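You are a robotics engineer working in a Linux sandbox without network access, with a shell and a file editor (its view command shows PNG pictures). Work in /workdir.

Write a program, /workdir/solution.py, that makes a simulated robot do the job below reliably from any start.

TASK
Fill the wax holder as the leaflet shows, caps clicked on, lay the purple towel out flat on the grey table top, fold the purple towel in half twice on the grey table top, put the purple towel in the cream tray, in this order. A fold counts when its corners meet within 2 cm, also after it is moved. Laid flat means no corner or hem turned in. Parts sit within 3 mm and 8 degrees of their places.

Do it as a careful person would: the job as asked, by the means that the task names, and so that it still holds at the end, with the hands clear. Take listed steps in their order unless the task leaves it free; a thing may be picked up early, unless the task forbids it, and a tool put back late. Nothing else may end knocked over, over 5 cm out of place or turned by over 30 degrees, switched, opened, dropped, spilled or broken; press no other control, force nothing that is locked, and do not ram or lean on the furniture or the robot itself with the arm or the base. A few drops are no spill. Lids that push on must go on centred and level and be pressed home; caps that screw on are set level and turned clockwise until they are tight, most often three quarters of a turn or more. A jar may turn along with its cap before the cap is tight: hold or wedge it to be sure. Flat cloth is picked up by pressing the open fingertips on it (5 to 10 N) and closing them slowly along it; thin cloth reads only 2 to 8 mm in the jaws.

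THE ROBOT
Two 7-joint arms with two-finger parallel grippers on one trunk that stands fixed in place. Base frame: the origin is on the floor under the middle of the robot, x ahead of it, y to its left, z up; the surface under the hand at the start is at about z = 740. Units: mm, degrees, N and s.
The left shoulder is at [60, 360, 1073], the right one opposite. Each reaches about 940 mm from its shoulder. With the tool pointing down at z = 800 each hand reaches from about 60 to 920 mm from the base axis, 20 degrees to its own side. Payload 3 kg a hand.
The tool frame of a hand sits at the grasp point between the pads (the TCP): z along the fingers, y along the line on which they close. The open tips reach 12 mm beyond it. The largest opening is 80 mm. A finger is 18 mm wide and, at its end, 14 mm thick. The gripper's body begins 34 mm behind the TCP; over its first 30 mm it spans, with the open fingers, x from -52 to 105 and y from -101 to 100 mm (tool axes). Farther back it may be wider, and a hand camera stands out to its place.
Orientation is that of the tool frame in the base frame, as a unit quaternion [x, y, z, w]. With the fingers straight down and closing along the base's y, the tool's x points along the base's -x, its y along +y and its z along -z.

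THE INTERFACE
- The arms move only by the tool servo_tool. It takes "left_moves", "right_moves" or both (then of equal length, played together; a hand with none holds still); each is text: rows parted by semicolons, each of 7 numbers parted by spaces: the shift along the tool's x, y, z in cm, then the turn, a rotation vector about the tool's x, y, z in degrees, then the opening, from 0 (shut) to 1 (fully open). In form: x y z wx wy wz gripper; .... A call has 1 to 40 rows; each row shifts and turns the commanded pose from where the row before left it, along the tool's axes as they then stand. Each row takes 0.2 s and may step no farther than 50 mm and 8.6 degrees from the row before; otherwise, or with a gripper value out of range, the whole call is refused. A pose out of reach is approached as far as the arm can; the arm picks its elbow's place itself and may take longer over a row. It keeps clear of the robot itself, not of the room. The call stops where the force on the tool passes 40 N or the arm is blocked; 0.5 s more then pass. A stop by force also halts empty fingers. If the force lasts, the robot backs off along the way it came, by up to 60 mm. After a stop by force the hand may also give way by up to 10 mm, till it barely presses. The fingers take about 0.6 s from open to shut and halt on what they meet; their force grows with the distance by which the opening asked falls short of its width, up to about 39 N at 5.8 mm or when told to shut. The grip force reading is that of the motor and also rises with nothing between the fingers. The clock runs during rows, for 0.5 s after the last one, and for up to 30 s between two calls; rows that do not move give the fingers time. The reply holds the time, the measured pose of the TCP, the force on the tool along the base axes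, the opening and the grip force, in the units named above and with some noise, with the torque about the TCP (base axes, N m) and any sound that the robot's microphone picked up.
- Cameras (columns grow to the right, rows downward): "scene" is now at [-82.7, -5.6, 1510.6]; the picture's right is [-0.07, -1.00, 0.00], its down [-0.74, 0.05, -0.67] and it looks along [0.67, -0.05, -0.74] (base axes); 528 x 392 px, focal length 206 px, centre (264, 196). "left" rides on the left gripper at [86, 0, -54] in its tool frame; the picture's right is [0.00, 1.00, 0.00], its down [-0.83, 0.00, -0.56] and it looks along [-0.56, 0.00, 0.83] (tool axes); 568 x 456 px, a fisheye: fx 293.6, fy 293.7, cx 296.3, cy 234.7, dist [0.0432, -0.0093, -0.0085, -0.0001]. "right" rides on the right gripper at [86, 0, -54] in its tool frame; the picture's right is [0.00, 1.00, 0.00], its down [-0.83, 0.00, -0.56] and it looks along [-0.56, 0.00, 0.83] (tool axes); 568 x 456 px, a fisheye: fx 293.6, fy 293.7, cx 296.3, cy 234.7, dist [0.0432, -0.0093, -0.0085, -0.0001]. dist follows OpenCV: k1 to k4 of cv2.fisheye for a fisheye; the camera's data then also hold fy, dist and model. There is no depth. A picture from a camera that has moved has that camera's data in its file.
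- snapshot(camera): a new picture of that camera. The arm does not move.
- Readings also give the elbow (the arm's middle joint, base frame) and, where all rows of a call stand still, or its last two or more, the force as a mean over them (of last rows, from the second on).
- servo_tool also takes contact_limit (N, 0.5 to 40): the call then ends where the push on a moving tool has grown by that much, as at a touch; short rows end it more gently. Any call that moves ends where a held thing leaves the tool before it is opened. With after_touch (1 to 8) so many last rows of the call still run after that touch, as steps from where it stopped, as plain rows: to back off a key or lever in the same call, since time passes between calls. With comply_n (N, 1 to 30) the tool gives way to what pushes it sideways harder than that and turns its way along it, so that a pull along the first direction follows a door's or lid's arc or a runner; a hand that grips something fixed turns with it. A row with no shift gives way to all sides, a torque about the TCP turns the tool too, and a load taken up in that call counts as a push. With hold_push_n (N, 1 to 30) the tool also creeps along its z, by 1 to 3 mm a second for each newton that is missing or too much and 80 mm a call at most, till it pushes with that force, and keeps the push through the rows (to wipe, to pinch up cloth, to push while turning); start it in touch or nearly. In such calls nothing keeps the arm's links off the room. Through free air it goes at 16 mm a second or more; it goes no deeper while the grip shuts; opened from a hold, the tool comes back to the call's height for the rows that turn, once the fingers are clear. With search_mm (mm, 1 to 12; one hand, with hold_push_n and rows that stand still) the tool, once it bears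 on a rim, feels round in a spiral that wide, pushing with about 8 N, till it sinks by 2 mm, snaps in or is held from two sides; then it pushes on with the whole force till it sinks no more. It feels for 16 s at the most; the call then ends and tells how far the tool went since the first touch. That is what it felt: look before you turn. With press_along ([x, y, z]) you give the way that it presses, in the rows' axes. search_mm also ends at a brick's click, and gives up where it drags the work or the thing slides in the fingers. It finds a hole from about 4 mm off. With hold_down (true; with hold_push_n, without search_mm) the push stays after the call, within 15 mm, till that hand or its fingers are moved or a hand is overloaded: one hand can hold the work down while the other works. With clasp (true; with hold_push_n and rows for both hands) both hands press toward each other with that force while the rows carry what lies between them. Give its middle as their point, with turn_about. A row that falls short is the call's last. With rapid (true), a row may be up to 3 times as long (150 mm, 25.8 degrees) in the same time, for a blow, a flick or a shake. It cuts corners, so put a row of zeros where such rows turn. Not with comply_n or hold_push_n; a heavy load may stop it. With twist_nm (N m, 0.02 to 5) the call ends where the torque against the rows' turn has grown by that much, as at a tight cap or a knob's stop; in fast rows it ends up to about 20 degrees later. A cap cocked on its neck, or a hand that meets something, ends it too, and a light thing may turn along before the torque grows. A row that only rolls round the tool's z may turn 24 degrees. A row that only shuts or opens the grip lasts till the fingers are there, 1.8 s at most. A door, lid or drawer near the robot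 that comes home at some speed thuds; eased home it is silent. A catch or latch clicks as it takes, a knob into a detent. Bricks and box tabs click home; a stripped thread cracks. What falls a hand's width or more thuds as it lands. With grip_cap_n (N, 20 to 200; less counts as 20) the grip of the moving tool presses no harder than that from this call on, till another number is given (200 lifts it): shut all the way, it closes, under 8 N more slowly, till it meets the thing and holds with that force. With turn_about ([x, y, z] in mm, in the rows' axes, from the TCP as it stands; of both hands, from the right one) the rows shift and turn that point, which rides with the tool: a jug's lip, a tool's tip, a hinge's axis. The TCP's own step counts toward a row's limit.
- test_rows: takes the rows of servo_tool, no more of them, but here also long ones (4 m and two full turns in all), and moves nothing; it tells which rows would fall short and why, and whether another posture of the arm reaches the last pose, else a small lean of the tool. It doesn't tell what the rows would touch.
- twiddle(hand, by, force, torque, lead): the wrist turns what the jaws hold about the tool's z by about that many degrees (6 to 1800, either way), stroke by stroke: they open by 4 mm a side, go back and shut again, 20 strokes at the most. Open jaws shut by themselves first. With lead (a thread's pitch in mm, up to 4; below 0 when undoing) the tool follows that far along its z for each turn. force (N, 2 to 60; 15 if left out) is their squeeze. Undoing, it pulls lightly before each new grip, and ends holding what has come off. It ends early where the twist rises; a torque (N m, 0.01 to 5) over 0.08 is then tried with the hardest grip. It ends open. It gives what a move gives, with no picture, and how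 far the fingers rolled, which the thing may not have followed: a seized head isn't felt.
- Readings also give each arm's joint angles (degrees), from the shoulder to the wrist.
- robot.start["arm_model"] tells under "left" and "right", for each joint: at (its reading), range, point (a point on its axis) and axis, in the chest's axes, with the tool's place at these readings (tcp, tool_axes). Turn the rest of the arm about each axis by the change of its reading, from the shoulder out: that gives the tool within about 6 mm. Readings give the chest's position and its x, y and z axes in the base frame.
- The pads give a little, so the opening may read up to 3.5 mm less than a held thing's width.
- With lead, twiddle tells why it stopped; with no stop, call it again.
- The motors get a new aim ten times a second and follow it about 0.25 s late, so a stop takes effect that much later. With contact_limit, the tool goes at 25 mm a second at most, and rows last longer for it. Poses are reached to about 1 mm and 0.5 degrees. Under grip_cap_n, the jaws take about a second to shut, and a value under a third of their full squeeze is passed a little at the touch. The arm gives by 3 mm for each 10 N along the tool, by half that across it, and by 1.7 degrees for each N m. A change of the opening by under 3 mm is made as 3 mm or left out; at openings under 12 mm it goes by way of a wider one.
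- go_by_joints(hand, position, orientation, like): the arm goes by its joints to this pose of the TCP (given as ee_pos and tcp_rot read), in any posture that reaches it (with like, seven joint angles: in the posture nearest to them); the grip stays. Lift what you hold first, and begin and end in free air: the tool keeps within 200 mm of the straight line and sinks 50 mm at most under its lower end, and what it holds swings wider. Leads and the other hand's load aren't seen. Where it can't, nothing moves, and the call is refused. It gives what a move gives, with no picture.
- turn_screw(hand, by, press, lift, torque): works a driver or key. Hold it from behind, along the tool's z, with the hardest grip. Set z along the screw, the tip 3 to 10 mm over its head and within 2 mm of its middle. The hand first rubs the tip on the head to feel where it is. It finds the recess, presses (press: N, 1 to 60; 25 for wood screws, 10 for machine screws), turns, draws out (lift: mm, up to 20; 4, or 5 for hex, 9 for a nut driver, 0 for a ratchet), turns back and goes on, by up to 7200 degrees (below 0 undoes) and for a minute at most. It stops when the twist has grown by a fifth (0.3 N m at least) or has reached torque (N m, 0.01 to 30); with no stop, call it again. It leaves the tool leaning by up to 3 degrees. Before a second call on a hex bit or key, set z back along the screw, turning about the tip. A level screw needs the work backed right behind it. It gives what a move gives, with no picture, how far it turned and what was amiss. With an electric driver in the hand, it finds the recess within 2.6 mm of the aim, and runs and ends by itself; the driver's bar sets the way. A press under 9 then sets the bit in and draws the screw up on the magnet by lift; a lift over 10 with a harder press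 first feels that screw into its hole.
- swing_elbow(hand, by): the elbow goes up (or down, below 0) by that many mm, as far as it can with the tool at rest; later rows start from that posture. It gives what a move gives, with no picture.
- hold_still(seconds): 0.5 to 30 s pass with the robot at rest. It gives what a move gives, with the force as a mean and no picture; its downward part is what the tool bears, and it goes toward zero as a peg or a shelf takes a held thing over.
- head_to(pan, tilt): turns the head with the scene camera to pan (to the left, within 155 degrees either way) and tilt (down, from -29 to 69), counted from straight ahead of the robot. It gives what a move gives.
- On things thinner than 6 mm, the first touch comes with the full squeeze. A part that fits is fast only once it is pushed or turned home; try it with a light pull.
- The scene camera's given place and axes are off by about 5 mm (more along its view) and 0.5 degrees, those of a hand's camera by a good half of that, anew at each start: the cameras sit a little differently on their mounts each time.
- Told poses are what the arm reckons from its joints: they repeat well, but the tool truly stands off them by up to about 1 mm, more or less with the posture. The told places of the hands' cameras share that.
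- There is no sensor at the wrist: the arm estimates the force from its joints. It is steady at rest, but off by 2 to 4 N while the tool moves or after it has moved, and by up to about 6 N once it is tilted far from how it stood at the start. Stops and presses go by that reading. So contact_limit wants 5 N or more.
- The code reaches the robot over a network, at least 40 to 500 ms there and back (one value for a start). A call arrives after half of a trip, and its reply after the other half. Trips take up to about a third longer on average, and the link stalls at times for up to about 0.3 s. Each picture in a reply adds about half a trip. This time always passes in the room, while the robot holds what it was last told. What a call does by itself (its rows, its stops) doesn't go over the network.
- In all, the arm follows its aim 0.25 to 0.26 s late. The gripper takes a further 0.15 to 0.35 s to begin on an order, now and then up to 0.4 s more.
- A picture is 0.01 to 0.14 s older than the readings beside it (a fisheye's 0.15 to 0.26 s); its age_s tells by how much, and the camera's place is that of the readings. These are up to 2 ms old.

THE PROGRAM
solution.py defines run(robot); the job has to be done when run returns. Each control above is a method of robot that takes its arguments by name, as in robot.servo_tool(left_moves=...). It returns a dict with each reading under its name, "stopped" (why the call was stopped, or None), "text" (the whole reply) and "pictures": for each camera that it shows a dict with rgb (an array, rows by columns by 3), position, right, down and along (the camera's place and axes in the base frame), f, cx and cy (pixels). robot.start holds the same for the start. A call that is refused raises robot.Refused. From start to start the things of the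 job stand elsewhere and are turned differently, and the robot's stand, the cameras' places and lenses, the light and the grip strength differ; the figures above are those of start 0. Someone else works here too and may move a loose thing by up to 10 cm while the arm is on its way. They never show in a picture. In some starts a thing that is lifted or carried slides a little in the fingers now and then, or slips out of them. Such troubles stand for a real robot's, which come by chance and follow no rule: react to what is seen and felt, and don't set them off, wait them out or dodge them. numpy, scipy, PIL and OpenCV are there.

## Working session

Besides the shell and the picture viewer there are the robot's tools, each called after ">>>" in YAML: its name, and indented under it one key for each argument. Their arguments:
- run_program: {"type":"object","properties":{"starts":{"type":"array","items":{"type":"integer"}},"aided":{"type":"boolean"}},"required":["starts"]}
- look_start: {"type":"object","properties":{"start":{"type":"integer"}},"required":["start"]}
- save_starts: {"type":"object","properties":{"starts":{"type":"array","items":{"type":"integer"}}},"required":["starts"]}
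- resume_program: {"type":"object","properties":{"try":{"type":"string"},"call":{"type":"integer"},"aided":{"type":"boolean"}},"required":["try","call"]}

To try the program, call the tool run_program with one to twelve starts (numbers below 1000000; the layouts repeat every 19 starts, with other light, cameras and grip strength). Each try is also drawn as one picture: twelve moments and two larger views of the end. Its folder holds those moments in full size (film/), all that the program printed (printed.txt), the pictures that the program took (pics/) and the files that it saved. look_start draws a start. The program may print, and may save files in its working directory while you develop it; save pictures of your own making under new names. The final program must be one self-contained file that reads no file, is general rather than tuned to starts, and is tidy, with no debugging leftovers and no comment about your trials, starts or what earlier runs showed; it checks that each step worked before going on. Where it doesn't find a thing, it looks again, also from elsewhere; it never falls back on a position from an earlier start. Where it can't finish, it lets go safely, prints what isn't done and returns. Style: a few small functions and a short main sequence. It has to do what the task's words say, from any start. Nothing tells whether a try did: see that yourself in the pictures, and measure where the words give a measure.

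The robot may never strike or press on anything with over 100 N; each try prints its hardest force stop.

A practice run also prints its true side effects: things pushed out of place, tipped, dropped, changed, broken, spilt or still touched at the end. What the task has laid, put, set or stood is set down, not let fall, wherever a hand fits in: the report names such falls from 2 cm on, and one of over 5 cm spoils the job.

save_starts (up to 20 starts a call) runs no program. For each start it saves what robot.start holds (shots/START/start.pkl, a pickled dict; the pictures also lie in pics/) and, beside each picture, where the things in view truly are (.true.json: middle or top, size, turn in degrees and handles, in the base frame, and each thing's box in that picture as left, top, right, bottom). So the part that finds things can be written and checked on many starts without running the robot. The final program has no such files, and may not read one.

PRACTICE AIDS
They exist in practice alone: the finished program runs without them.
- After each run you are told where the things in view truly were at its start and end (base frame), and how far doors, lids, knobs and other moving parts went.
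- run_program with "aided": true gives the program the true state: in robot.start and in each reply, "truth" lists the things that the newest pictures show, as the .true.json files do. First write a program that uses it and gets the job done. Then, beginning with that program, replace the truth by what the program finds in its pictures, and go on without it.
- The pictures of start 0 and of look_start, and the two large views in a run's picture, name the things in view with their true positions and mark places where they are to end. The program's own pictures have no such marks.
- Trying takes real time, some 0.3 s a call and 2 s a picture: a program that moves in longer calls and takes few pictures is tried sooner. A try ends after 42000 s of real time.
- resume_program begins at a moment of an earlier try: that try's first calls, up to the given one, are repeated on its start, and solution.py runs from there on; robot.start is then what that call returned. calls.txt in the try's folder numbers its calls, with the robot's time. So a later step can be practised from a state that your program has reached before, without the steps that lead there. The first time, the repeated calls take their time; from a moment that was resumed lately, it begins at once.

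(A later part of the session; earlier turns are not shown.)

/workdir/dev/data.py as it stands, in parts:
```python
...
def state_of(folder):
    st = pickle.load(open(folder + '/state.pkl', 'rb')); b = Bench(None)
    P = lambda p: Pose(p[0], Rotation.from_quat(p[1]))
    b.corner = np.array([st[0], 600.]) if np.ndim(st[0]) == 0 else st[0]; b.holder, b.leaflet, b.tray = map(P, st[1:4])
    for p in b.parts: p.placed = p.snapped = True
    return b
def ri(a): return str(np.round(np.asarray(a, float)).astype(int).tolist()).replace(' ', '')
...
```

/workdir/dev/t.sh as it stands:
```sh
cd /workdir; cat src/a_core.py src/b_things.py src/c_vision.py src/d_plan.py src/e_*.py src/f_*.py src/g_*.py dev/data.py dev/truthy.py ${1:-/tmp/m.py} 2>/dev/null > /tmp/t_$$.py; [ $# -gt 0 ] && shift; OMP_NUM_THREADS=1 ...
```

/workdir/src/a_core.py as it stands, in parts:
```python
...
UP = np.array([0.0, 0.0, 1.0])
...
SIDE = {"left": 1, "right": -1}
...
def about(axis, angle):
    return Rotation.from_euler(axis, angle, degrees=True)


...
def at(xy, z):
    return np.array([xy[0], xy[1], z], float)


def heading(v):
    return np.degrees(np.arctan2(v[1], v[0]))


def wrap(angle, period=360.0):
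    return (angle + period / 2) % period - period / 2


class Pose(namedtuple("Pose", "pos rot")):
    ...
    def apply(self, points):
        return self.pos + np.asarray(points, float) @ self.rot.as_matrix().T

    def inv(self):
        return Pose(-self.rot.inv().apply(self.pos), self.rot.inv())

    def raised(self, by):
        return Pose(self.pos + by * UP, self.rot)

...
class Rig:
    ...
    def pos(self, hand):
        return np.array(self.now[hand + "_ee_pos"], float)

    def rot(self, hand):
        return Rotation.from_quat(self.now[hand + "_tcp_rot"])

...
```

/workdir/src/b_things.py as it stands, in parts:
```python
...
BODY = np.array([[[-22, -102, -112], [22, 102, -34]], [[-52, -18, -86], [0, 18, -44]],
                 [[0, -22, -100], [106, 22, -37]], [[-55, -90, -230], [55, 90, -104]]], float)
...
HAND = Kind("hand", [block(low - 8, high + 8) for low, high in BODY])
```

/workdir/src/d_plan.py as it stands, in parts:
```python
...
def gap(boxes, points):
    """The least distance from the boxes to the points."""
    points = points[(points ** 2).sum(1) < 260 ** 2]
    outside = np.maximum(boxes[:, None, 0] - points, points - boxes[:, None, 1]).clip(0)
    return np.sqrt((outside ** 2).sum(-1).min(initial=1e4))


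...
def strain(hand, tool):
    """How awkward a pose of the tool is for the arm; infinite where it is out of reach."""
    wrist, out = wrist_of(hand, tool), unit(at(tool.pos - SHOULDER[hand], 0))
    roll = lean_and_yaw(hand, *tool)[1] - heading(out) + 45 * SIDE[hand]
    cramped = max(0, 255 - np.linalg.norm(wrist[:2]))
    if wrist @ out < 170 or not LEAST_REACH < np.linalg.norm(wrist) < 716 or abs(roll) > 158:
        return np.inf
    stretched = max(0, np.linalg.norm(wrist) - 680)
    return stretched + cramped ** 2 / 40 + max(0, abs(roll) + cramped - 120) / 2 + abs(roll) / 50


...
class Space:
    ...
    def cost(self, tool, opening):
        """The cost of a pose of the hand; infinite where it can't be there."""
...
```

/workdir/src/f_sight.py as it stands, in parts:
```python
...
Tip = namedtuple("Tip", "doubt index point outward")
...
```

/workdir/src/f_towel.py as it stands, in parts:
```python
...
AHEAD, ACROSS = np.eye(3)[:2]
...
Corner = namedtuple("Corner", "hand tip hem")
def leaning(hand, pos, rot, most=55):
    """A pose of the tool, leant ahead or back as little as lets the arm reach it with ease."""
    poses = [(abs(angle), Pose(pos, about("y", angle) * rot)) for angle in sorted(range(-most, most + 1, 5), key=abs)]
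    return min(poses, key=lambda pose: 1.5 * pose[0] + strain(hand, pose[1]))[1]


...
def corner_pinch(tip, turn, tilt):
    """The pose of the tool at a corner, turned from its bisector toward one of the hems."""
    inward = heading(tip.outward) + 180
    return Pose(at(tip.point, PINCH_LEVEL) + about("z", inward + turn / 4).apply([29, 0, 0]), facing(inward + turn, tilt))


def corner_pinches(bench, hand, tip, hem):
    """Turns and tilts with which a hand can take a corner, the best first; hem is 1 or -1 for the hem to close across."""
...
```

```bash
cd /workdir; sed -i 's/roll = lean_and_yaw(hand, \*tool)\[1\]/roll = lean_and_yaw(hand, tool.pos, tool.rot)[1]/' src/d_plan.py; for s in 229 242; do sed -n '/choose_corners/,/take_corners RAISED/p' runs/079_start$s/log.txt | grep -v "hold_still\|snapshot" | cut -c1-170; done
```

```text
   # choose_corners 0.8s [('left', '11', '[816,75]', '8', 1), ('right', '10', '[565,55]', '156', -1)]
205 servo_tool {} | r n18 [481.8,-521.0,1059.7] F[-1.2,0.5,0.4] w80.0/0.0 j[-12,-16,-9,138,-3,58,-19] t329.4 []
206 go_by_joints {'hand': 'right', 'position': [481.8, -521.0, 1059.7], 'like': [0, 0, 0, 130, 0, 55, 0], 'orientation': [-0.003999966000433494, 0.9999915001083736, 0.000
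207 test_rows {} tNone ['every row is in reach']
208 servo_tool {} | l n25 [787.0,76.0,841.0] F[-0.4,0.2,1.8] w52.0/0.0 j[-3,60,35,72,-36,48,-180] t335.9 []
   # look d049
211 servo_tool {} | l n3 [785.0,76.3,785.0] F[-0.2,-0.4,0.9] w52.0/0.0 j[-1,65,33,70,-37,45,-179] t338.4 []
212 servo_tool {'contact_limit': 10} | l n7 [786.0,76.8,760.3] F[-0.6,0.9,4.8] w52.0/0.0 j[-1,68,32,68,-38,43,-179] t340.7 ["stopped in row 7 (left hand): the force on th
213 servo_tool {'hold_push_n': 7} | l n4 [786.0,76.8,759.8] F[0.3,1.3,6.0] w51.8/0.1 j[-1,68,32,68,-37,43,-180] t342.1 []
214 servo_tool {} | l n2 [786.2,77.0,758.4] F[-0.5,0.0,6.1] w51.8/0.0 j[-3,71,36,65,-33,46,-186] t343.1 []
215 servo_tool {'hold_push_n': 7} | l n4 [786.2,76.9,758.3] F[-0.5,0.5,6.0] w51.8/0.0 j[-3,71,36,65,-33,46,-185] t344.5 []
216 servo_tool {'hold_push_n': 7} | l n1 [785.9,75.0,757.8] F[-1.2,-1.3,8.0] w4.0/25.7 j[-3,72,36,65,-33,46,-186] t347.3 []
217 servo_tool {} | l n2 [785.1,78.6,772.7] F[0.3,-0.5,-0.9] w3.7/25.7 j[-4,70,37,67,-33,47,-186] t348.3 []
218 servo_tool {} | l n1 [785.3,78.2,773.2] F[0.4,-0.5,-1.0] w3.7/26.2 j[-4,70,37,67,-33,47,-186] t349.0 []
   # pinch 24.7s True
219 test_rows {} tNone ['right hand would fall short: row 3, 4, 5 (row 3: the arm would meet the other arm; short by 55.0 mm and 1.0 degrees; no clear posture reaches the
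220 test_rows {} tNone ['right hand would fall short: row 3, 4, 5 (row 3: the arm would meet the other arm; short by 66.0 mm and 3.0 degrees; no clear posture reaches the
221 test_rows {} tNone ['right hand would fall short: row 3, 4, 5 (row 3: the arm would meet the other arm; short by 47.0 mm and 2.0 degrees; another posture of the arm r
222 test_rows {} tNone ['right hand would fall short: row 3, 4, 5 (row 3: the arm would meet the other arm; short by 82.0 mm and 4.0 degrees; no clear posture reaches the
223 test_rows {} tNone ['right hand would fall short: row 3, 4, 5 (row 3: the arm would meet the other arm; short by 36.0 mm and 2.0 degrees; another posture of the arm r
224 test_rows {} tNone ['right hand would fall short: row 3, 4, 5 (row 3: the arm would meet the other arm; short by 58.0 mm and 4.0 degrees; no clear posture reaches the
225 test_rows {} tNone ['right hand would fall short: row 3, 4, 5 (row 3: the arm would meet the other arm; short by 74.0 mm and 0.0 degrees; no clear posture reaches the
226 test_rows {} tNone ['right hand would fall short: row 3, 4, 5 (row 3: the arm would meet the other arm; short by 70.0 mm and 5.0 degrees; no clear posture reaches the
227 test_rows {} tNone ['right hand would fall short: row 3, 4, 5 (row 3: the arm would meet the other arm; short by 49.0 mm and 3.0 degrees; another posture of the arm r
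228 test_rows {} tNone ['right hand would fall short: row 3, 4, 5 (row 3: the arm would meet the other arm; short by 86.0 mm and 2.0 degrees; no clear posture reaches the
229 test_rows {} tNone ['right hand would fall short: row 3, 4, 5 (row 3: the arm would meet the other arm; short by 61.0 mm and 1.0 degrees; another posture of the arm r
230 test_rows {} tNone ['right hand would fall short: row 3, 4, 5 (row 3: the arm would meet the other arm; short by 81.0 mm and 6.0 degrees; no clear posture reaches the
231 test_rows {} tNone ['right hand would fall short: row 3, 4, 5 (row 3: the arm would meet the other arm; short by 97.0 mm and 3.0 degrees; no clear posture reaches the
232 test_rows {} tNone ['right hand would fall short: row 3, 4, 5 (row 3: the arm would meet the other arm; short by 97.0 mm and 6.0 degrees; no clear posture reaches the
233 test_rows {} tNone ['right hand would fall short: row 3, 4, 5 (row 3: the arm would meet the other arm; short by 38.0 mm and 3.0 degrees; another posture of the arm r
   # take_corners RAISED Surprise("the towel's corner can't be taken")
   # choose_corners 0.9s [('left', '14', '[795,62]', '27', 1), ('right', '10', '[557,-5]', '163', -1)]
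204 servo_tool {} | r n18 [479.8,-519.8,1060.5] F[-0.2,0.3,-1.0] w80.0/0.0 j[-11,-16,-9,138,-3,59,-18] t341.3 []
205 go_by_joints {'hand': 'right', 'position': [479.8, -519.8, 1060.5], 'like': [0, 0, 0, 130, 0, 55, 0], 'orientation': [0.0009999970000135001, 0.9999970000135001, 0.000
206 test_rows {} tNone ['every row is in reach']
207 servo_tool {} | l n22 [767.1,53.3,840.3] F[-2.9,1.3,1.9] w52.0/0.0 j[0,57,33,76,-38,47,-156] t347.4 []
   # look d049
210 servo_tool {} | l n3 [765.4,56.6,785.4] F[-1.8,-0.1,0.5] w52.0/0.0 j[2,62,30,74,-40,43,-152] t350.2 []
211 servo_tool {'contact_limit': 10} | l n7 [766.0,56.0,760.2] F[-3.1,0.4,4.3] w51.9/0.1 j[2,65,29,72,-40,42,-153] t352.6 ["stopped in row 7 (left hand): the force on the
212 servo_tool {'hold_push_n': 7} | l n4 [765.8,56.0,759.9] F[-2.3,-0.3,5.6] w51.9/0.0 j[2,65,29,72,-40,42,-152] t354.1 []
213 servo_tool {} | l n3 [766.1,56.0,758.3] F[-1.1,1.4,7.4] w52.0/0.0 j[-2,67,33,73,-37,39,-158] t355.3 []
214 servo_tool {'hold_push_n': 7} | l n4 [766.0,56.0,758.3] F[-0.9,1.9,7.2] w52.1/0.2 j[-2,67,33,73,-38,40,-158] t356.8 []
215 servo_tool {'hold_push_n': 7} | l n1 [766.3,55.5,759.3] F[0.2,0.2,7.2] w7.7/16.8 j[-2,67,34,73,-37,40,-158] t359.4 []
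216 servo_tool {} | l n2 [763.8,57.2,773.0] F[-2.2,-0.2,0.3] w6.5/14.1 j[-3,65,34,76,-37,40,-158] t360.4 []
217 servo_tool {} | l n1 [763.9,57.1,773.2] F[-2.3,0.0,0.3] w6.5/14.3 j[-3,65,34,75,-37,40,-158] t361.3 []
   # pinch 29.5s True
218 test_rows {} tNone ['right hand would fall short: row 3, 4, 5 (row 3: the arm would meet the other arm; short by 29.0 mm and 1.0 degrees; no clear posture reaches the
219 test_rows {} tNone ['right hand would fall short: row 3, 4, 5 (row 3: the arm would meet the other arm; short by 43.0 mm and 2.0 degrees; no clear posture reaches the
220 test_rows {} tNone ['right hand would fall short: row 3, 4, 5 (row 3: the arm would meet the other arm; short by 24.0 mm and 1.0 degrees; another posture of the arm r
221 test_rows {} tNone ['right hand would fall short: row 3, 4, 5 (row 3: the arm would meet the other arm; short by 58.0 mm and 4.0 degrees; no clear posture reaches the
222 test_rows {} tNone ['right hand would fall short: row 3, 4, 5 (row 3: the arm would meet the other arm; short by 16.0 mm and 1.0 degrees; another posture of the arm r
223 test_rows {} tNone ['right hand would fall short: row 3, 4, 5 (row 3: the arm would meet the other arm; short by 37.0 mm and 3.0 degrees; no clear posture reaches the
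224 test_rows {} tNone ['right hand would fall short: row 3, 4, 5 (row 3: the arm would meet the other arm; short by 58.0 mm and 1.0 degrees; no clear posture reaches the
225 test_rows {} tNone ['right hand would fall short: row 3, 4, 5 (row 3: the arm would meet the other arm; short by 76.0 mm and 5.0 degrees; no clear posture reaches the
226 test_rows {} tNone ['right hand would fall short: row 3, 4, 5 (row 3: the arm would meet the other arm; short by 46.0 mm and 4.0 degrees; no clear posture reaches the
227 test_rows {} tNone ['right hand would fall short: row 3, 4, 5 (row 3: the arm would meet the other arm; short by 29.0 mm and 2.0 degrees; another posture of the arm r
228 test_rows {} tNone ['right hand would fall short: row 3, 4, 5 (row 3: the arm would meet the other arm; short by 70.0 mm and 2.0 degrees; no clear posture reaches the
229 test_rows {} tNone ['right hand would fall short: row 3, 4, 5 (row 3: the arm would meet the other arm; short by 47.0 mm and 1.0 degrees; another posture of the arm r
230 test_rows {} tNone ['right hand would fall short: row 3, 4, 5 (row 3: the arm would meet the other arm; short by 53.0 mm and 5.0 degrees; no clear posture reaches the
231 test_rows {} tNone ['right hand would fall short: row 3, 4, 5 (row 3: the arm would meet the other arm; short by 78.0 mm and 3.0 degrees; no clear posture reaches the
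232 test_rows {} tNone ['right hand would fall short: row 3, 4, 5 (row 3: the arm would meet the other arm; short by 19.0 mm and 2.0 degrees; another posture of the arm r
   # take_corners RAISED Surprise("the towel's corner can't be taken")
```

```bash
cd /workdir; grep -n "did not arrive" runs/079_start234/log.txt | head -5; n=$(grep -n "did not arrive" runs/079_start234/log.txt | head -1 | cut -d: -f1); sed -n "$((n-12)),$((n))p" runs/079_start234/log.txt | cut -c1-420; grep -B1 "did not arrive" runs/079_start234/log.txt | grep servo | cut -c1-330;  sed -n 140,460p src/e_holder.py
```

```text
515:   # choose_grip RAISED Surprise('the hand did not arrive')
516:   # pick_up RAISED Surprise('the hand did not arrive')
560:   # choose_grip RAISED Surprise('the hand did not arrive')
561:   # pick_up RAISED Surprise('the hand did not arrive')
605:   # choose_grip RAISED Surprise('the hand did not arrive')
307 hold_still {'seconds': 0.5} t615.3 []
308 snapshot {'camera': 'left'} tNone 
   # look d081
   # search 0.5s leaflet [859.6,170.2,740.0] y1 t0 sc 0.74
   # search 4.6s holder [364.7,387.4,740.0] y-90 t0 sc 0.61
   # search 1.2s oil bottle [658.0,163.9,756.4] y92 t90 sc 0.68
   # search 1.1s cartridge cap [542.6,234.9,740.0] y-35 t0 sc 0.98
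   # search 0.9s cartridge cap [697.6,280.7,740.0] y-64 t0 sc 0.98
   # search 0.5s talc cap [542.1,551.7,740.0] y-3 t0 sc 0.95
   # best_hand 0.2s (np.float64(47.45198424678934), 'left')
309 servo_tool {} | l n14 [479.4,519.7,1059.6] F[2.1,-0.3,2.3] w79.8/0.0 j[67,-68,-67,132,-59,91,24] t628.9 []
310 servo_tool {} | l n24 [679.4,169.6,1059.2] F[-1.2,-1.0,1.0] w0.0/22.0 j[138,-56,-93,92,-56,86,28] t633.7 ['left hand out of reach, approached as far as the arm can: row 16 (row 16: the arm would meet the other arm; short by 14.0 mm and 0.0 degrees)']
   # choose_grip RAISED Surprise('the hand did not arrive')
310 servo_tool {} | l n24 [679.4,169.6,1059.2] F[-1.2,-1.0,1.0] w0.0/22.0 j[138,-56,-93,92,-56,86,28] t633.7 ['left hand out of reach, approached as far as the arm can: row 16 (row 16: the arm would meet the other arm; short by 14.0 mm and 0.0 degrees)']
338 servo_tool {} | l n24 [677.5,169.2,1060.1] F[-0.9,-1.9,-0.7] w0.0/18.8 j[138,-56,-93,93,-56,86,27] t700.1 ['left hand out of reach, approached as far as the arm can: row 16 (row 16: the arm would meet the other arm; short by 14.0 mm and 0.0 degrees)']
366 servo_tool {} | l n24 [678.8,168.1,1061.3] F[-1.9,-0.3,-0.1] w0.0/21.7 j[138,-57,-92,92,-56,87,28] t766.2 ['left hand out of reach, approached as far as the arm can: row 16 (row 16: the arm would meet the other arm; short by 11.0 mm and 0.0 degrees)']
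394 servo_tool {} | l n24 [678.4,168.5,1058.5] F[1.1,-0.6,-0.2] w0.0/21.9 j[138,-56,-93,92,-56,87,28] t831.0 ['left hand out of reach, approached as far as the arm can: row 16 (row 16: the arm would meet the other arm; short by 14.0 mm and 0.0 degrees)']
421 servo_tool {} | l n24 [677.3,169.1,1062.4] F[0.2,0.3,0.7] w0.0/19.6 j[138,-56,-93,92,-56,86,27] t892.0 ['left hand out of reach, approached as far as the arm can: row 16 (row 16: the arm would meet the other arm; short by 14.0 mm and 0.0 degrees)']
449 servo_tool {} | l n24 [675.3,170.7,1056.9] F[-1.6,-1.2,0.2] w0.0/19.9 j[137,-59,-90,93,-59,88,29] t958.3 ['left hand out of reach, approached as far as the arm can: row 16 (row 16: the arm would meet the other arm; short by 18.0 mm and 0.0 degrees)']
477 servo_tool {} | l n24 [676.8,170.5,1057.8] F[-0.5,-1.0,1.6] w0.0/21.5 j[138,-56,-93,93,-56,86,28] t1025.2 ['left hand out of reach, approached as far as the arm can: row 16 (row 16: the arm would meet the other arm; short by 16.0 mm and 0.0 degrees)']
506 servo_tool {} | l n24 [670.7,170.1,1059.6] F[-0.9,-0.3,1.1] w0.0/20.0 j[136,-54,-93,95,-55,85,28] t1096.8 ['left hand out of reach, approached as far as the arm can: row 16 (row 16: the arm would meet the other arm; short by 20.0 mm and 0.0 degrees)']
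534 servo_tool {} | l n24 [670.8,170.5,1058.7] F[-0.6,0.1,0.0] w0.0/21.1 j[136,-59,-90,94,-59,88,30] t1163.2 ['left hand out of reach, approached as far as the arm can: row 16 (row 16: the arm would meet the other arm; short by 20.0 mm and 0.0 degrees)']
561 servo_tool {} | l n24 [676.7,169.0,1060.2] F[-1.1,0.2,-0.2] w0.0/21.8 j[138,-57,-92,92,-57,87,28] t1224.7 ['left hand out of reach, approached as far as the arm can: row 16 (row 16: the arm would meet the other arm; short by 15.0 mm and 0.0 degrees)']
589 servo_tool {} | l n24 [676.2,168.3,1059.6] F[-0.1,-0.4,-0.1] w0.0/19.3 j[138,-57,-92,93,-57,87,28] t1291.2 ['left hand out of reach, approached as far as the arm can: row 16 (row 16: the arm would meet the other arm; short by 15.0 mm and 0.0 degrees)']
    bench.use("left")
    for stations in (STATIONS[:4], STATIONS, STATIONS[3:])[thorough:]:
        views = bench.views_from(stations)
        missing = find_fixtures(bench, views)
        if calibrate and not missing:
            x, y = max(bench.holder.pos[0], 420), bench.holder.pos[1]
            near = bench.views_from([(x, y, -120, -10), (x, y, -10, -10)], ABOVE_PARTS + 15)
            bench.holder = calibrated(views + near, bench.holder)
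        missing = missing or ("holder" if bench.holder is None else find_parts(bench, views))
        if not missing:
            return
    raise Failed("the %s can't be found" % missing)


def find_fixtures(bench, views):
    """Find the table's edge, the towel, the leaflet and the holder; name what is missing."""
    if bench.corner is None:
        bench.corner = table_corner(views)
    bench.cloth = np.concatenate([
        np.insert(GRID[::3, ::3][evidence(views, "purple", height)[::3, ::3] > 0.6], 2, TABLE + height, axis=1)
        for height in LEVELS[:4]])
    leaflet, holder = search(views, LEAFLET, bench.corner, count=5), search(views, bench.filled_holder(), bench.corner)
    if leaflet.score > 0.25:
        bench.leaflet = leaflet.pose
    if holder.score > 0.35:
        bench.holder = holder.pose
    return "holder" if holder.score <= 0.35 else "leaflet" if bench.leaflet is None else None


def find_parts(bench, views):
    """Find the loose parts, the tall ones first; name one that is missing."""
    loose = [part for part in bench.parts if not part.placed and not (bench.hold and bench.hold.part is part)]
    for part in loose:
        part.pose = None
    for part in sorted(loose[::-1], key=lambda part: -part.kind.height):
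        for kind, least in [(part.kind, 0.55 if part.kind.hollow else 0.4)] + [(CAP.rim, 0.62)] * (part.kind is CAP):
            found = search(views, kind, bench.corner, bench.things())
            if found.score > least:
                part.pose = found.pose
                break
    if loose and loose[0].pose is None and not bench.hold:
        loose[0].placed = on_its_seat(bench, loose[0], views)
    return next((part.kind.name for part in loose if part.pose is None and not part.placed), None)


def on_its_seat(bench, part, views):
    """Whether the views show the part where it belongs."""
    seat, kind = bench.holder * part.seat, part.kind.in_shade
    found = fit(views, kind, seat, bench.things([part]), slack=[1, 1, 2, 1, 1, 1])
    off = (seat.inv() * found.pose).apply(kind.middle) - kind.middle
    return found.score > 0.3 and np.linalg.norm(off) < 4


# ---------------------------------------------------------------- the holder

def free_spots(bench, part, hand):
    """A few roomy places on the table within easy reach of the left hand and of the given one."""
    room = room_on_table(bench.corner, bench.things([part]))
    room = np.minimum(room, cKDTree(np.r_[bench.cloth[:, :2], [[0, 0]]]).query(GRID)[0])
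    awkward = sum(abs(np.linalg.norm(GRID - SHOULDER[one][:2], axis=2) - 560).clip(130) for one in ("left", hand))
    worth = room.clip(max=120) + room / 100 - awkward / 3
    peaks = np.argwhere((worth == ndimage.maximum_filter(worth, 15)) & (room > 45))
    return [GRID[tuple(peak)] for peak in sorted(peaks, key=lambda peak: -worth[tuple(peak)])[:3]]


def best_hand(bench, part):
    """The hand that reaches a part's seat most easily, and at what cost."""
    options = []
    for hand, extra in (("left", 0), ("right", 45)):
        space, seat = bench.space([part, bench.base_of(part)], hand), bench.holder * part.seat
        for grip in ways_to_hold(part.kind):
            if not grip.unfit and grip.cost + extra < min(options, default=[150])[0]:
                seatings = space.seatings(part.kind, grip.tool.inv(), grip.width, seat)
                options += [(grip.cost + cost + extra, hand) for cost, _ in seatings[:1]]
    return min(options, default=(np.inf, "left"))


def placings(bench, part, held, width, unfit, spots, detour):
    """Where the tool can leave a held part: on its seat or, dearer, on the table for a better grip."""
    seats = [] if unfit else bench.space([part, bench.base_of(part)]).seatings(
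        part.kind, held, width, bench.holder * part.seat)
    tables = bench.space([part]).set_downs(part.kind, held, width, spots)
    return [(cost, tool, True) for cost, tool in seats[:3]] + [(cost + detour, tool, False) for cost, tool in tables[:2]]


def choose_grip(bench, part):
    """The easiest grip with which an arm can also go on to put the part down."""
    least, seater = best_hand(bench, part)
    if np.isinf(least):
        raise Failed("the place of the %s can't be reached" % part.kind.name)
    spots = free_spots(bench, part, seater)[:1 if part.pose.tilt() < 45 else 3]
    for hand in sorted(SIDE, key=lambda hand: hand != seater):
        grips, plans = ranked(bench.space([part], hand).grips(part.kind, part.pose)), []
        if grips:
            bench.use(hand)
        for grip in grips:
            options = placings(bench, part, grip.tool.inv() * part.pose, grip.width, grip.unfit, spots, least + 110)
            plans += [(grip.cost + cost, grip, tool) for cost, tool, _ in options]
        for _, grip, tool in ranked(plans)[:40]:
            load = (grip.tool.inv() * part.pose).apply(part.kind.skin)
            if bench.rig.can(hand, bench.route_to(grip.tool) + bench.space([part]).route(grip.tool, tool, load)):
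                return grip
    shove(bench, part)
    raise Surprise("the %s had to be moved" % part.kind.name)


def touch(bench, tool):
    """Lower the shut fingertips on what stands below a pose."""
    bench.follow(bench.route_to(tool.raised(30), 0))
    bench.move([Way(*tool.raised(-4))], step=3, contact_limit=6)


def shoves(bench, part):
    """Ways to slide a low part under the fingertips to where it can be gripped, the best first."""
    points, options = part.pose.apply(part.kind.skin), []
    top = at(part.pose.apply(part.kind.solids[0].corners.mean(0)), points[:, 2].max() + 12)
    room, axis = room_on_table(bench.corner, bench.things([part])), heading(part.pose.rot.apply(UP))
    for hand, turn, by in product(SIDE, range(0, 360, 180 if part.kind.round else 45), (40, 100, 160)):
        space, shifts = bench.space([part], hand), np.linspace(0, about("z", axis + turn).apply([by, 0, 0]), by // 30 + 1)
        if top[2] < TABLE + 60 and room_at(room, points + shifts[1:, None]).min() > 0:
            for cost, rot in ranked((max(space.cost(Pose(top + shift, rot), 0) for shift in shifts), rot)
                                    for rot in map(facing, axis + np.arange(0, 360, 22.5)))[:1]:
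                grips = space.grips(part.kind, Pose(part.pose.pos + shifts[-1], part.pose.rot))
                cost += min([grip.cost for grip in grips] + [500]) - 2 * room_at(room, top + shifts)[-1].clip(max=110)
                options.append((cost, hand, Pose(top, rot), shifts[-1]))
    return ranked(options)


def shove(bench, part):
    for _, hand, tool, shift in shoves(bench, part)[:1]:
        bench.use(hand)
        touch(bench, tool)
        bench.move([Way(bench.tool().pos + shift)], step=8, hold_push_n=5)
        return bench.rise()
    raise Failed("the %s can't be reached" % part.kind.name)


def find_open_end(bench, part):
    """Tell from close by which way round a fallen cap lies: its open end shows a rim and is darker inside."""
    options = []
    for pose in (part.pose, part.pose * Pose(2 * part.kind.middle, UPSIDE_DOWN)):
        mouth, score = -pose.rot.apply(UP), 0.25
        if mouth[2] > -0.5:
            eye = at(pose.pos + 110 * mouth, TABLE + 75)
            tools = [Pose(eye + about("z", yaw).apply([86, 0, 0]), facing(yaw, -20 * mouth[2]))
                     for yaw in heading(-mouth) + np.array([0, -45, 45])]
            hand, tool = min(product(SIDE, tools), key=lambda one: strain(*one) + 20 * (one[0] != bench.hand))
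            bench.use(hand)
            view = bench.look_from(tool)
            score = fit([view], part.kind.rim, pose, bench.things([part]), slack=[1, 1, 0, 0, 0, 1], reaches=(4, 2)).score
            score += 0.1 * np.log(view.level / (1 + sample(view.soft, view.project([pose.pos])).max()))
        options.append((-score, pose))
    part.pose = ranked(options)[0][1]


def held_pose(view, kind, pose):
    """A gripped part's pose in the tool frame, as the hand's camera sees it."""
    found = fit([view], kind.in_shade, view.tool * pose, slack=[0.5, 0.5, 0.5, 0, 0, 0], reaches=(6, 3, 2))
    return view.tool.inv() * found.pose


def slide_of(view, kind, pose):
    """How far a gripped part has slid from a pose, down or along the fingers, in the tool frame."""
    start = view.tool * pose
    fits = [fit([view], kind.in_shade, frame * nudge([0, 0, by, 0, 0, 0]) * frame.inv() * start,
                slack=[0.1, 0.1, 1, 0, 0, 0], frame=frame, reaches=(4, 2))
            for frame in (Pose(start.pos, DOWN), view.tool) for by in range(0, 31, 3)]
    best = max(fits, key=lambda found: found.score)
    slide = view.tool.rot.inv().apply(best.pose.pos - start.pos)
    return slide * (best.score > fits[0].score + 0.1 or np.linalg.norm(fits[0].pose.pos - best.pose.pos) < 2)


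def pick_up(bench, part):
    grip = choose_grip(bench, part)
    rig, hand, kind = bench.rig, bench.hand, part.kind
    top = part.pose.apply(kind.skin)[:, 2].max()
    bench.follow(bench.route_to(grip.tool.raised(top + 30 - grip.tool.pos[2]), grip.width + 14))
    found = fit([rig.look(hand)], CAP.rim if kind is CAP and part.pose.tilt() > 135 else kind, part.pose,
                bench.things([part]), slack=[5, 5, 0, 0, 0, 5 * (lying(part.pose) or not kind.round)])
    if found.score < 0.3 or np.linalg.norm(found.pose.pos - part.pose.pos) > 8:
        raise Surprise("the %s is not where it was" % kind.name)
    aim = found.pose * part.pose.inv() * grip.tool
    bench.follow([Way(at(aim.pos, rig.pos(hand)[2]), aim.rot), Way(aim.pos)], contact_limit=8)
    rig.stay([hand], 0)
    if abs(rig.width(hand) - grip.width) > 4:
        rig.stay([hand], grip.width + 14)
        raise Surprise("the %s is not in the jaws" % kind.name)
    view = rig.look(hand)
    off = aim.inv() * view.tool
    held = (aim * nudge(np.r_[off.pos, off.rot.as_rotvec(degrees=True)] * [1, 0, 1, 0, 1, 0])).inv() * found.pose
    bench.hold = Hold(hand, part, held, grip.width, grip.unfit, held_pose(view, kind, held))
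    part.pose = None


def note_sliding(bench, view):
    hold = bench.hold
    slide = slide_of(view, hold.part.kind, hold.first_seen)
    if np.linalg.norm(slide) > 2:
        shift = Pose(slide, Rotation.identity())
        bench.hold = hold._replace(pose=shift * hold.pose, first_seen=shift * hold.first_seen)


def let_go(bench, room):
    bench.rig.stay([bench.hand], bench.hold.width + room)
    bench.hold = None
    bench.rise()


def set_on_table(bench, tool):
    bench.follow(bench.route_to(tool.raised(25)))
    bench.move([Way(*tool.raised(-5))], step=3, contact_limit=6)
    let_go(bench, 20)


def seen_seat(bench, part, view):
    """Where the part is to go, from a close view of the holder and, for a cap, of the part below it."""
    found = fit([view], HOLDER, bench.holder, bench.in_view([HOLDER]), slack=[5, 5, 0, 0, 0, 3])
    if found.seen > 15:
        if found.score < 0.4 or np.linalg.norm(found.pose.pos - bench.holder.pos) > 10:
            raise Surprise("the holder is not where it was")
        bench.holder = found.pose
    base = bench.base_of(part)
    if not base:
        return bench.holder * part.seat
    below = fit([view], base.kind, bench.holder * base.seat, bench.in_view([base]),
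                slack=[0.3, 0.3, 0, 0, 0, 0.5], reaches=(4, 2))
    return below.pose * base.seat.inv() * part.seat


def aim_at(seat, hold, tool):
    """The pose of the tool, turned as little as may be, that puts the held part on the seat."""
    spin = heading((seat.inv() * tool * hold.pose).rot.apply([1, 0, 0]))
    return seat * standing(0, 0, spin if hold.part.kind.round else spin - wrap(spin, 180), 0) * hold.pose.inv()


def lower_in(bench, part, tool):
    """Lower the held part onto its seat, trying a little aside where it meets a rim."""
    rig, base = bench.rig, bench.base_of(part)
    rim = (base.seat.pos[2] + base.kind.height if base else HOLDER.height) - part.seat.pos[2]
    for aside in ((0, 0), (0, 0), (1.6, 0), (-1.6, 0), (0, 1.6), (0, -1.6), (3.2, 0), (-3.2, 0)):
        bench.follow([Way(*tool.raised(rim + 6))], step=15)
        tool = aim_at(seen_seat(bench, part, rig.look(bench.hand)), bench.hold, tool)
        aim = Pose(tool.pos + about("z", heading(tool.rot.apply([1, 0, 0]))).apply([*aside, 0]), tool.rot)
        bench.follow([Way(*aim.raised(rim + 4))])
        bench.move([Way(*aim.raised(-2))], step=3, contact_limit=9)
        if bench.tool().pos[2] < tool.pos[2] + (rim - 4 if base else 8):
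            return
        bench.move([Way(at(bench.tool().pos, tool.pos[2] + rim + 35))], step=10)
        note_sliding(bench, rig.look(bench.hand))
        tool = aim_at(bench.holder * part.seat, bench.hold, tool)
    bench.hold = bench.hold._replace(unfit=True)
    raise Surprise("the %s does not go in" % part.kind.name)


def press(bench, force):
    """Press straight down; tell whether a cap snapped home."""
    snapped = bench.rig.heard("snap")
    bench.rig.stay([bench.hand], rows=8, hold_push_n=force, press_along=bench.tool().rot.inv().apply(-UP).tolist())
    return snapped or bench.rig.heard("snap")


def put_down(bench):
    """Put the held part on its seat or, where this grip does not allow that, on the table."""
    hand, part, held, width, unfit, _ = bench.hold
    bench.use(hand)
    least, seater = best_hand(bench, part)
    options = ranked(placings(bench, part, held, width, unfit, free_spots(bench, part, seater), min(least, 150) + 110))
    tool, seated = next(((tool, seated) for _, tool, seated in options if bench.rig.can(hand, bench.route_to(tool))),
                        (None, False))
    if tool is None:
        raise Failed("there is no place for the %s" % part.kind.name)
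    bench.follow(bench.route_to(tool)[:-1])
    view = bench.rig.look(hand)
    note_sliding(bench, view)
    if not seated:
        set_on_table(bench, (tool * held * bench.hold.pose.inv()))
        return survey(bench)
    lower_in(bench, part, aim_at(seen_seat(bench, part, view), bench.hold, tool))
    part.snapped = part.snapped or press(bench, 26)
    let_go(bench, 8)
    part.placed = on_its_seat(bench, part, [bench.rig.look(hand)]) or not part.snapped
    if not part.placed:
        raise Surprise("the %s does not sit right" % part.kind.name)


def press_cap_home(bench, part):
    """Press a cap that was not heard to snap with the shut fingertips, and feel whether it is home."""
    bench.use(best_hand(bench, part)[1])
    tips, proud = Pose((part.kind.height + 12) * UP, facing()), np.inf
    for _, tool in bench.space([part, bench.base_of(part)]).seatings(part.kind, tips.inv(), 0, bench.holder * part.seat)[:1]:
        touch(bench, tool)
        press(bench, 30)
        proud = bench.tool().pos[2] - tool.pos[2]
        bench.rise()
    part.placed = part.snapped = abs(proud) < 2.5
    if not part.placed:
        raise Surprise("the %s does not sit right" % part.kind.name)


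def fill_holder(bench):
    for part in bench.parts:
        lost = False
        for attempt in range(12):
            try:
                if lost:
                    lost = survey(bench, thorough=True)
                if not part.placed:
                    if not bench.hold:
                        if part.kind.hollow and (attempt or lying(part.pose)):
                            find_open_end(bench, part)
                        pick_up(bench, part)
                    put_down(bench)
                if part.placed and not part.snapped:
                    press_cap_home(bench, part)
            except Surprise as surprise:
                print("looking again:", surprise)
                lost = True
            if part.placed and part.snapped:
                break
        else:
            raise Failed("the %s is not in its place" % part.kind.name)
```

```bash
cd /workdir; grep -E "^[0-9]+ (servo_tool|go_by)" runs/079_start234/log.txt | awk '$1>225 && $1<312' | sed -E 's/F\[[^]]*\] //; s/\{[^}]*\}//' | cut -c1-200; grep -c go_by_joints runs/074*/log.txt; grep -h go_by_joints runs/074*/log.txt | head -2 | cut -c1-600
```

```text
228 servo_tool  | l n30 [700.9,301.3,1060.1] w80.0/0.1 j[-20,10,27,115,-16,38,-153] t472.8 []
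231 servo_tool  | l n17 [560.4,519.7,1059.2] w80.0/0.1 j[-30,-5,16,127,-16,55,-95] t478.3 []
234 servo_tool  | l n16 [500.0,120.1,1061.0] w80.0/0.1 j[-15,2,44,116,-2,78,0] t483.6 []
237 servo_tool  | l n10 [640.5,-20.2,1060.1] w80.0/0.3 j[7,42,41,67,-24,90,15] t487.7 []
240 servo_tool  | l n15 [800.1,150.3,1061.1] w80.0/0.0 j[1,52,32,46,-25,87,4] t492.9 []
243 servo_tool  | l n18 [480.4,521.5,1060.3] w80.0/0.0 j[-45,-17,22,138,8,59,-27] t507.3 []
244 go_by_joints  t509.1 []
246 servo_tool  | r n26 [652.2,-66.2,851.5] w58.0/0.1 j[15,35,9,105,24,38,-94] t516.6 []
249 servo_tool  | r n3 [652.2,-65.7,799.3] w58.0/0.2 j[16,41,9,104,25,34,-97] t520.9 []
250 servo_tool  | r n1 [652.2,-65.7,799.5] w43.8/27.9 j[16,41,9,104,25,34,-97] t522.7 []
254 servo_tool  | r n30 [337.9,350.3,983.3] w43.8/28.1 j[67,41,8,74,-28,62,84] t531.8 []
257 servo_tool  | r n10 [338.8,352.5,840.7] w43.8/28.6 j[63,53,12,74,-37,52,92] t536.0 []
260 servo_tool  | r n1 [338.3,351.8,837.0] w43.8/27.5 j[63,54,12,74,-37,52,93] t538.4 []
261 servo_tool  | r n12 [338.1,352.7,805.7] w43.8/28.3 j[64,57,11,72,-38,50,93] t541.5 []
262 servo_tool  | r n1 [338.3,351.4,803.6] w51.8/0.1 j[64,57,11,73,-38,50,94] t542.7 []
263 servo_tool  | r n4 [337.9,352.3,833.8] w51.8/0.1 j[64,54,12,74,-37,52,92] t544.2 []
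264 servo_tool  | r n3 [338.5,351.3,908.9] w51.8/0.0 j[61,48,17,74,-38,58,91] t545.8 []
267 servo_tool  | r n34 [338.7,351.7,1052.4] w51.8/0.1 j[61,40,18,66,-33,72,84] t549.5 ['right hand out of reach, approached as far as the arm can: row 5 (row 5: the arm would meet the other arm; shor
268 go_by_joints  t551.0 []
274 servo_tool  | l n24 [643.6,166.0,866.7] w34.2/0.1 j[132,-51,-119,126,7,11,-85] t559.1 []
277 servo_tool  | l n3 [644.1,165.2,832.0] w34.2/0.0 j[135,-55,-122,124,6,9,-86] t562.9 []
278 servo_tool  | l n1 [644.0,165.1,832.0] w20.0/28.1 j[135,-55,-122,125,6,9,-86] t564.1 []
282 servo_tool  | l n22 [643.3,165.7,995.3] w0.0/20.7 j[120,-38,-104,127,11,23,-77] t567.7 ['heard: thud', 'stopped in row 6 (left hand): the held thing left the tool; the commanded pose is now the me
284 servo_tool  | l n19 [478.7,520.2,1060.9] w0.0/20.9 j[30,-25,-48,138,-21,61,-4] t575.9 []
285 servo_tool  | l n10 [540.1,329.0,1059.8] w79.8/0.1 j[42,-2,-38,120,0,77,4] t579.3 []
288 servo_tool  | l n10 [719.9,380.6,1059.7] w79.8/0.0 j[133,-50,-108,78,-43,94,21] t585.0 []
291 servo_tool  | l n19 [661.6,205.0,1060.6] w79.8/0.1 j[138,-57,-90,94,-66,100,-39] t590.7 ['left hand out of reach, approached as far as the arm can: row 18 (row 18: the arm would meet the other arm
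294 servo_tool  | l n17 [700.5,299.6,1060.4] w79.8/0.0 j[116,-70,-80,109,-85,81,-122] t596.1 []
297 servo_tool  | l n17 [559.2,519.6,1059.9] w79.8/0.1 j[84,-63,-74,122,-72,96,-60] t601.6 []
300 servo_tool  | l n16 [499.0,120.0,1060.3] w79.8/0.0 j[128,-41,-85,114,-35,89,27] t606.9 []
303 servo_tool  | l n10 [519.6,94.3,1060.6] w79.8/0.0 j[138,-56,-83,107,-47,97,36] t610.2 ['left hand out of reach, approached as far as the arm can: row 4 (row 4: the arm would meet the other arm; sh
306 servo_tool  | l n12 [686.9,181.9,1059.7] w79.8/0.0 j[138,-58,-92,91,-58,88,27] t614.1 ['left hand out of reach, approached as far as the arm can: row 9 (row 9: the arm would meet the other arm; sh
309 servo_tool  | l n14 [479.4,519.7,1059.6] w79.8/0.0 j[67,-68,-67,132,-59,91,24] t628.9 []
310 servo_tool  | l n24 [679.4,169.6,1059.2] w0.0/22.0 j[138,-56,-93,92,-56,86,28] t633.7 ['left hand out of reach, approached as far as the arm can: row 16 (row 16: the arm would meet the other arm; 
311 servo_tool  | l n15 [480.6,521.3,1060.8] w0.0/21.6 j[67,-68,-67,132,-59,90,24] t637.4 []
runs/074_start209/log.txt:26
runs/074_start211/log.txt:17
runs/074_start216/log.txt:27
runs/074_start221/log.txt:29
2 go_by_joints {'hand': 'right', 'position': [480.4, -519.5, 1059.2], 'like': [0, 0, 0, 130, 0, 55, 0], 'orientation': [0.0, 1.0, 0.0, 0.0]} t4.7 []
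22 go_by_joints {'hand': 'left', 'position': [480.0, 520.6, 1059.3], 'like': [0, 0, 0, 130, 0, 55, 0], 'orientation': [0.0, 0.999996000024, -0.001999992000048, -0.001999992000048]} t48.7 []
```

```bash
cd /workdir; cat > /tmp/m.py <<'EOF'
for s, p1, h1, p2, h2 in ((229, (816,75), 8, (565,55), 156), (242, (795,62), 27, (557,-5), 163)):
    b = state_of('runs/079_start%d' % s)
    T = lambda p, h: Tip(10, 0, np.array(p, float), about('z', h).apply(AHEAD)[:2])
    c1, c2 = Corner('left', T(p1, h1), 1), Corner('right', T(p2, h2), -1)
    print(corner_pinches(b, *c1)[:3], corner_pinches(b, *c2)[:3], b.leaflet.pos, b.holder.pos)
    tool = corner_pinch(c1.tip, *corner_pinches(b, *c1)[0][1:]); corner = c2; hand = 'left'; pivot = corner.tip.point
    needed = corner_pinch(corner.tip, *corner_pinches(b, *corner)[0][1:])
    hem, space = at(tool.pos[:2] - pivot, 0), b.space(hand=hand)
    for lean, swing in ((0, 0), (10, 0), (20, 0), (0, 15), (20, 15), (0, 30), (20, 30), (0, 50), (25, 50), (10, 75)):
        turn = about("z", np.clip(wrap(90 * SIDE[hand] - heading(hem)), -swing, swing))
        aside = leaning(hand, at(pivot, 805) + 0.93 * turn.apply(hem), about("x", -lean * SIDE[hand]) * turn * tool.rot, 20)
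        room = min(gap(BODY, needed.raised(by).inv().apply(aside.apply(HAND.skin))) for by in (0, 80, 160))
        print(lean, swing, ri(aside.pos), ri(aside.rot.apply(UP) * 100), 'room %.0f strain %.0f cost %.0f' % (room, strain(hand, aside), space.cost(aside, 20)))
EOF
sh dev/t.sh
```

```text
[(np.float64(28.50472537490802), -45, -10), (np.float64(38.66134523680156), -45, -20), (np.float64(38.97967520653495), -45, 0)] [(np.float64(1.3087892958484875), 45, 0), (np.float64(11.366075439967961), 45, -10), (np.float64(11.815113647175735), 45, 10)] [1084.32716446   72.33962621  740.        ] [591.74022084 406.58282046 740.        ]
0 0 [772,75,805] [14,-10,-98] room 0 strain 18 cost 18
10 0 [772,75,805] [14,-27,-95] room 0 strain 18 cost 18
20 0 [772,75,805] [14,-44,-89] room 7 strain 17 cost 17
0 15 [759,128,805] [16,-7,-98] room 0 strain 12 cost 12
20 15 [759,128,805] [16,-40,-90] room 14 strain 11 cost 11
0 30 [734,176,805] [17,-2,-98] room 0 strain 6 cost 6
20 30 [734,176,805] [17,-36,-92] room 15 strain 5 cost 5
0 50 [682,226,805] [17,4,-98] room 0 strain 2 cost 2
25 50 [682,226,805] [17,-38,-91] room 17 strain 2 cost 10
10 75 [599,260,805] [14,-7,-99] room 4 strain 2 cost inf
[(np.float64(17.532899072858612), -45, -10), (np.float64(18.22367706382684), -45, 0), (np.float64(27.68951893475215), -45, -20)] [(np.float64(1.0957060118402517), 45, 0), (np.float64(11.152992155959724), 45, -10), (np.float64(11.6020303631675), 45, 10)] [1032.37336848  131.31775022  740.        ] [586.43923182 276.5288479  740.        ]
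0 0 [752,50,805] [17,-5,-98] room 0 strain 7 cost 7
10 0 [752,50,805] [17,-22,-96] room 0 strain 7 cost 7
20 0 [752,50,805] [17,-39,-91] room 9 strain 6 cost 7
0 15 [731,99,805] [17,-1,-98] room 0 strain 2 cost 2
20 15 [731,99,805] [17,-35,-92] room 22 strain 2 cost 5
0 30 [699,140,805] [17,4,-98] room 0 strain 2 cost 6
20 30 [699,140,805] [17,-30,-94] room 27 strain 2 cost 21
0 50 [640,180,805] [15,9,-98] room 0 strain 2 cost inf
25 50 [640,180,805] [15,-33,-93] room 30 strain 2 cost inf
10 75 [557,198,805] [10,-3,-99] room 0 strain 1 cost inf
```

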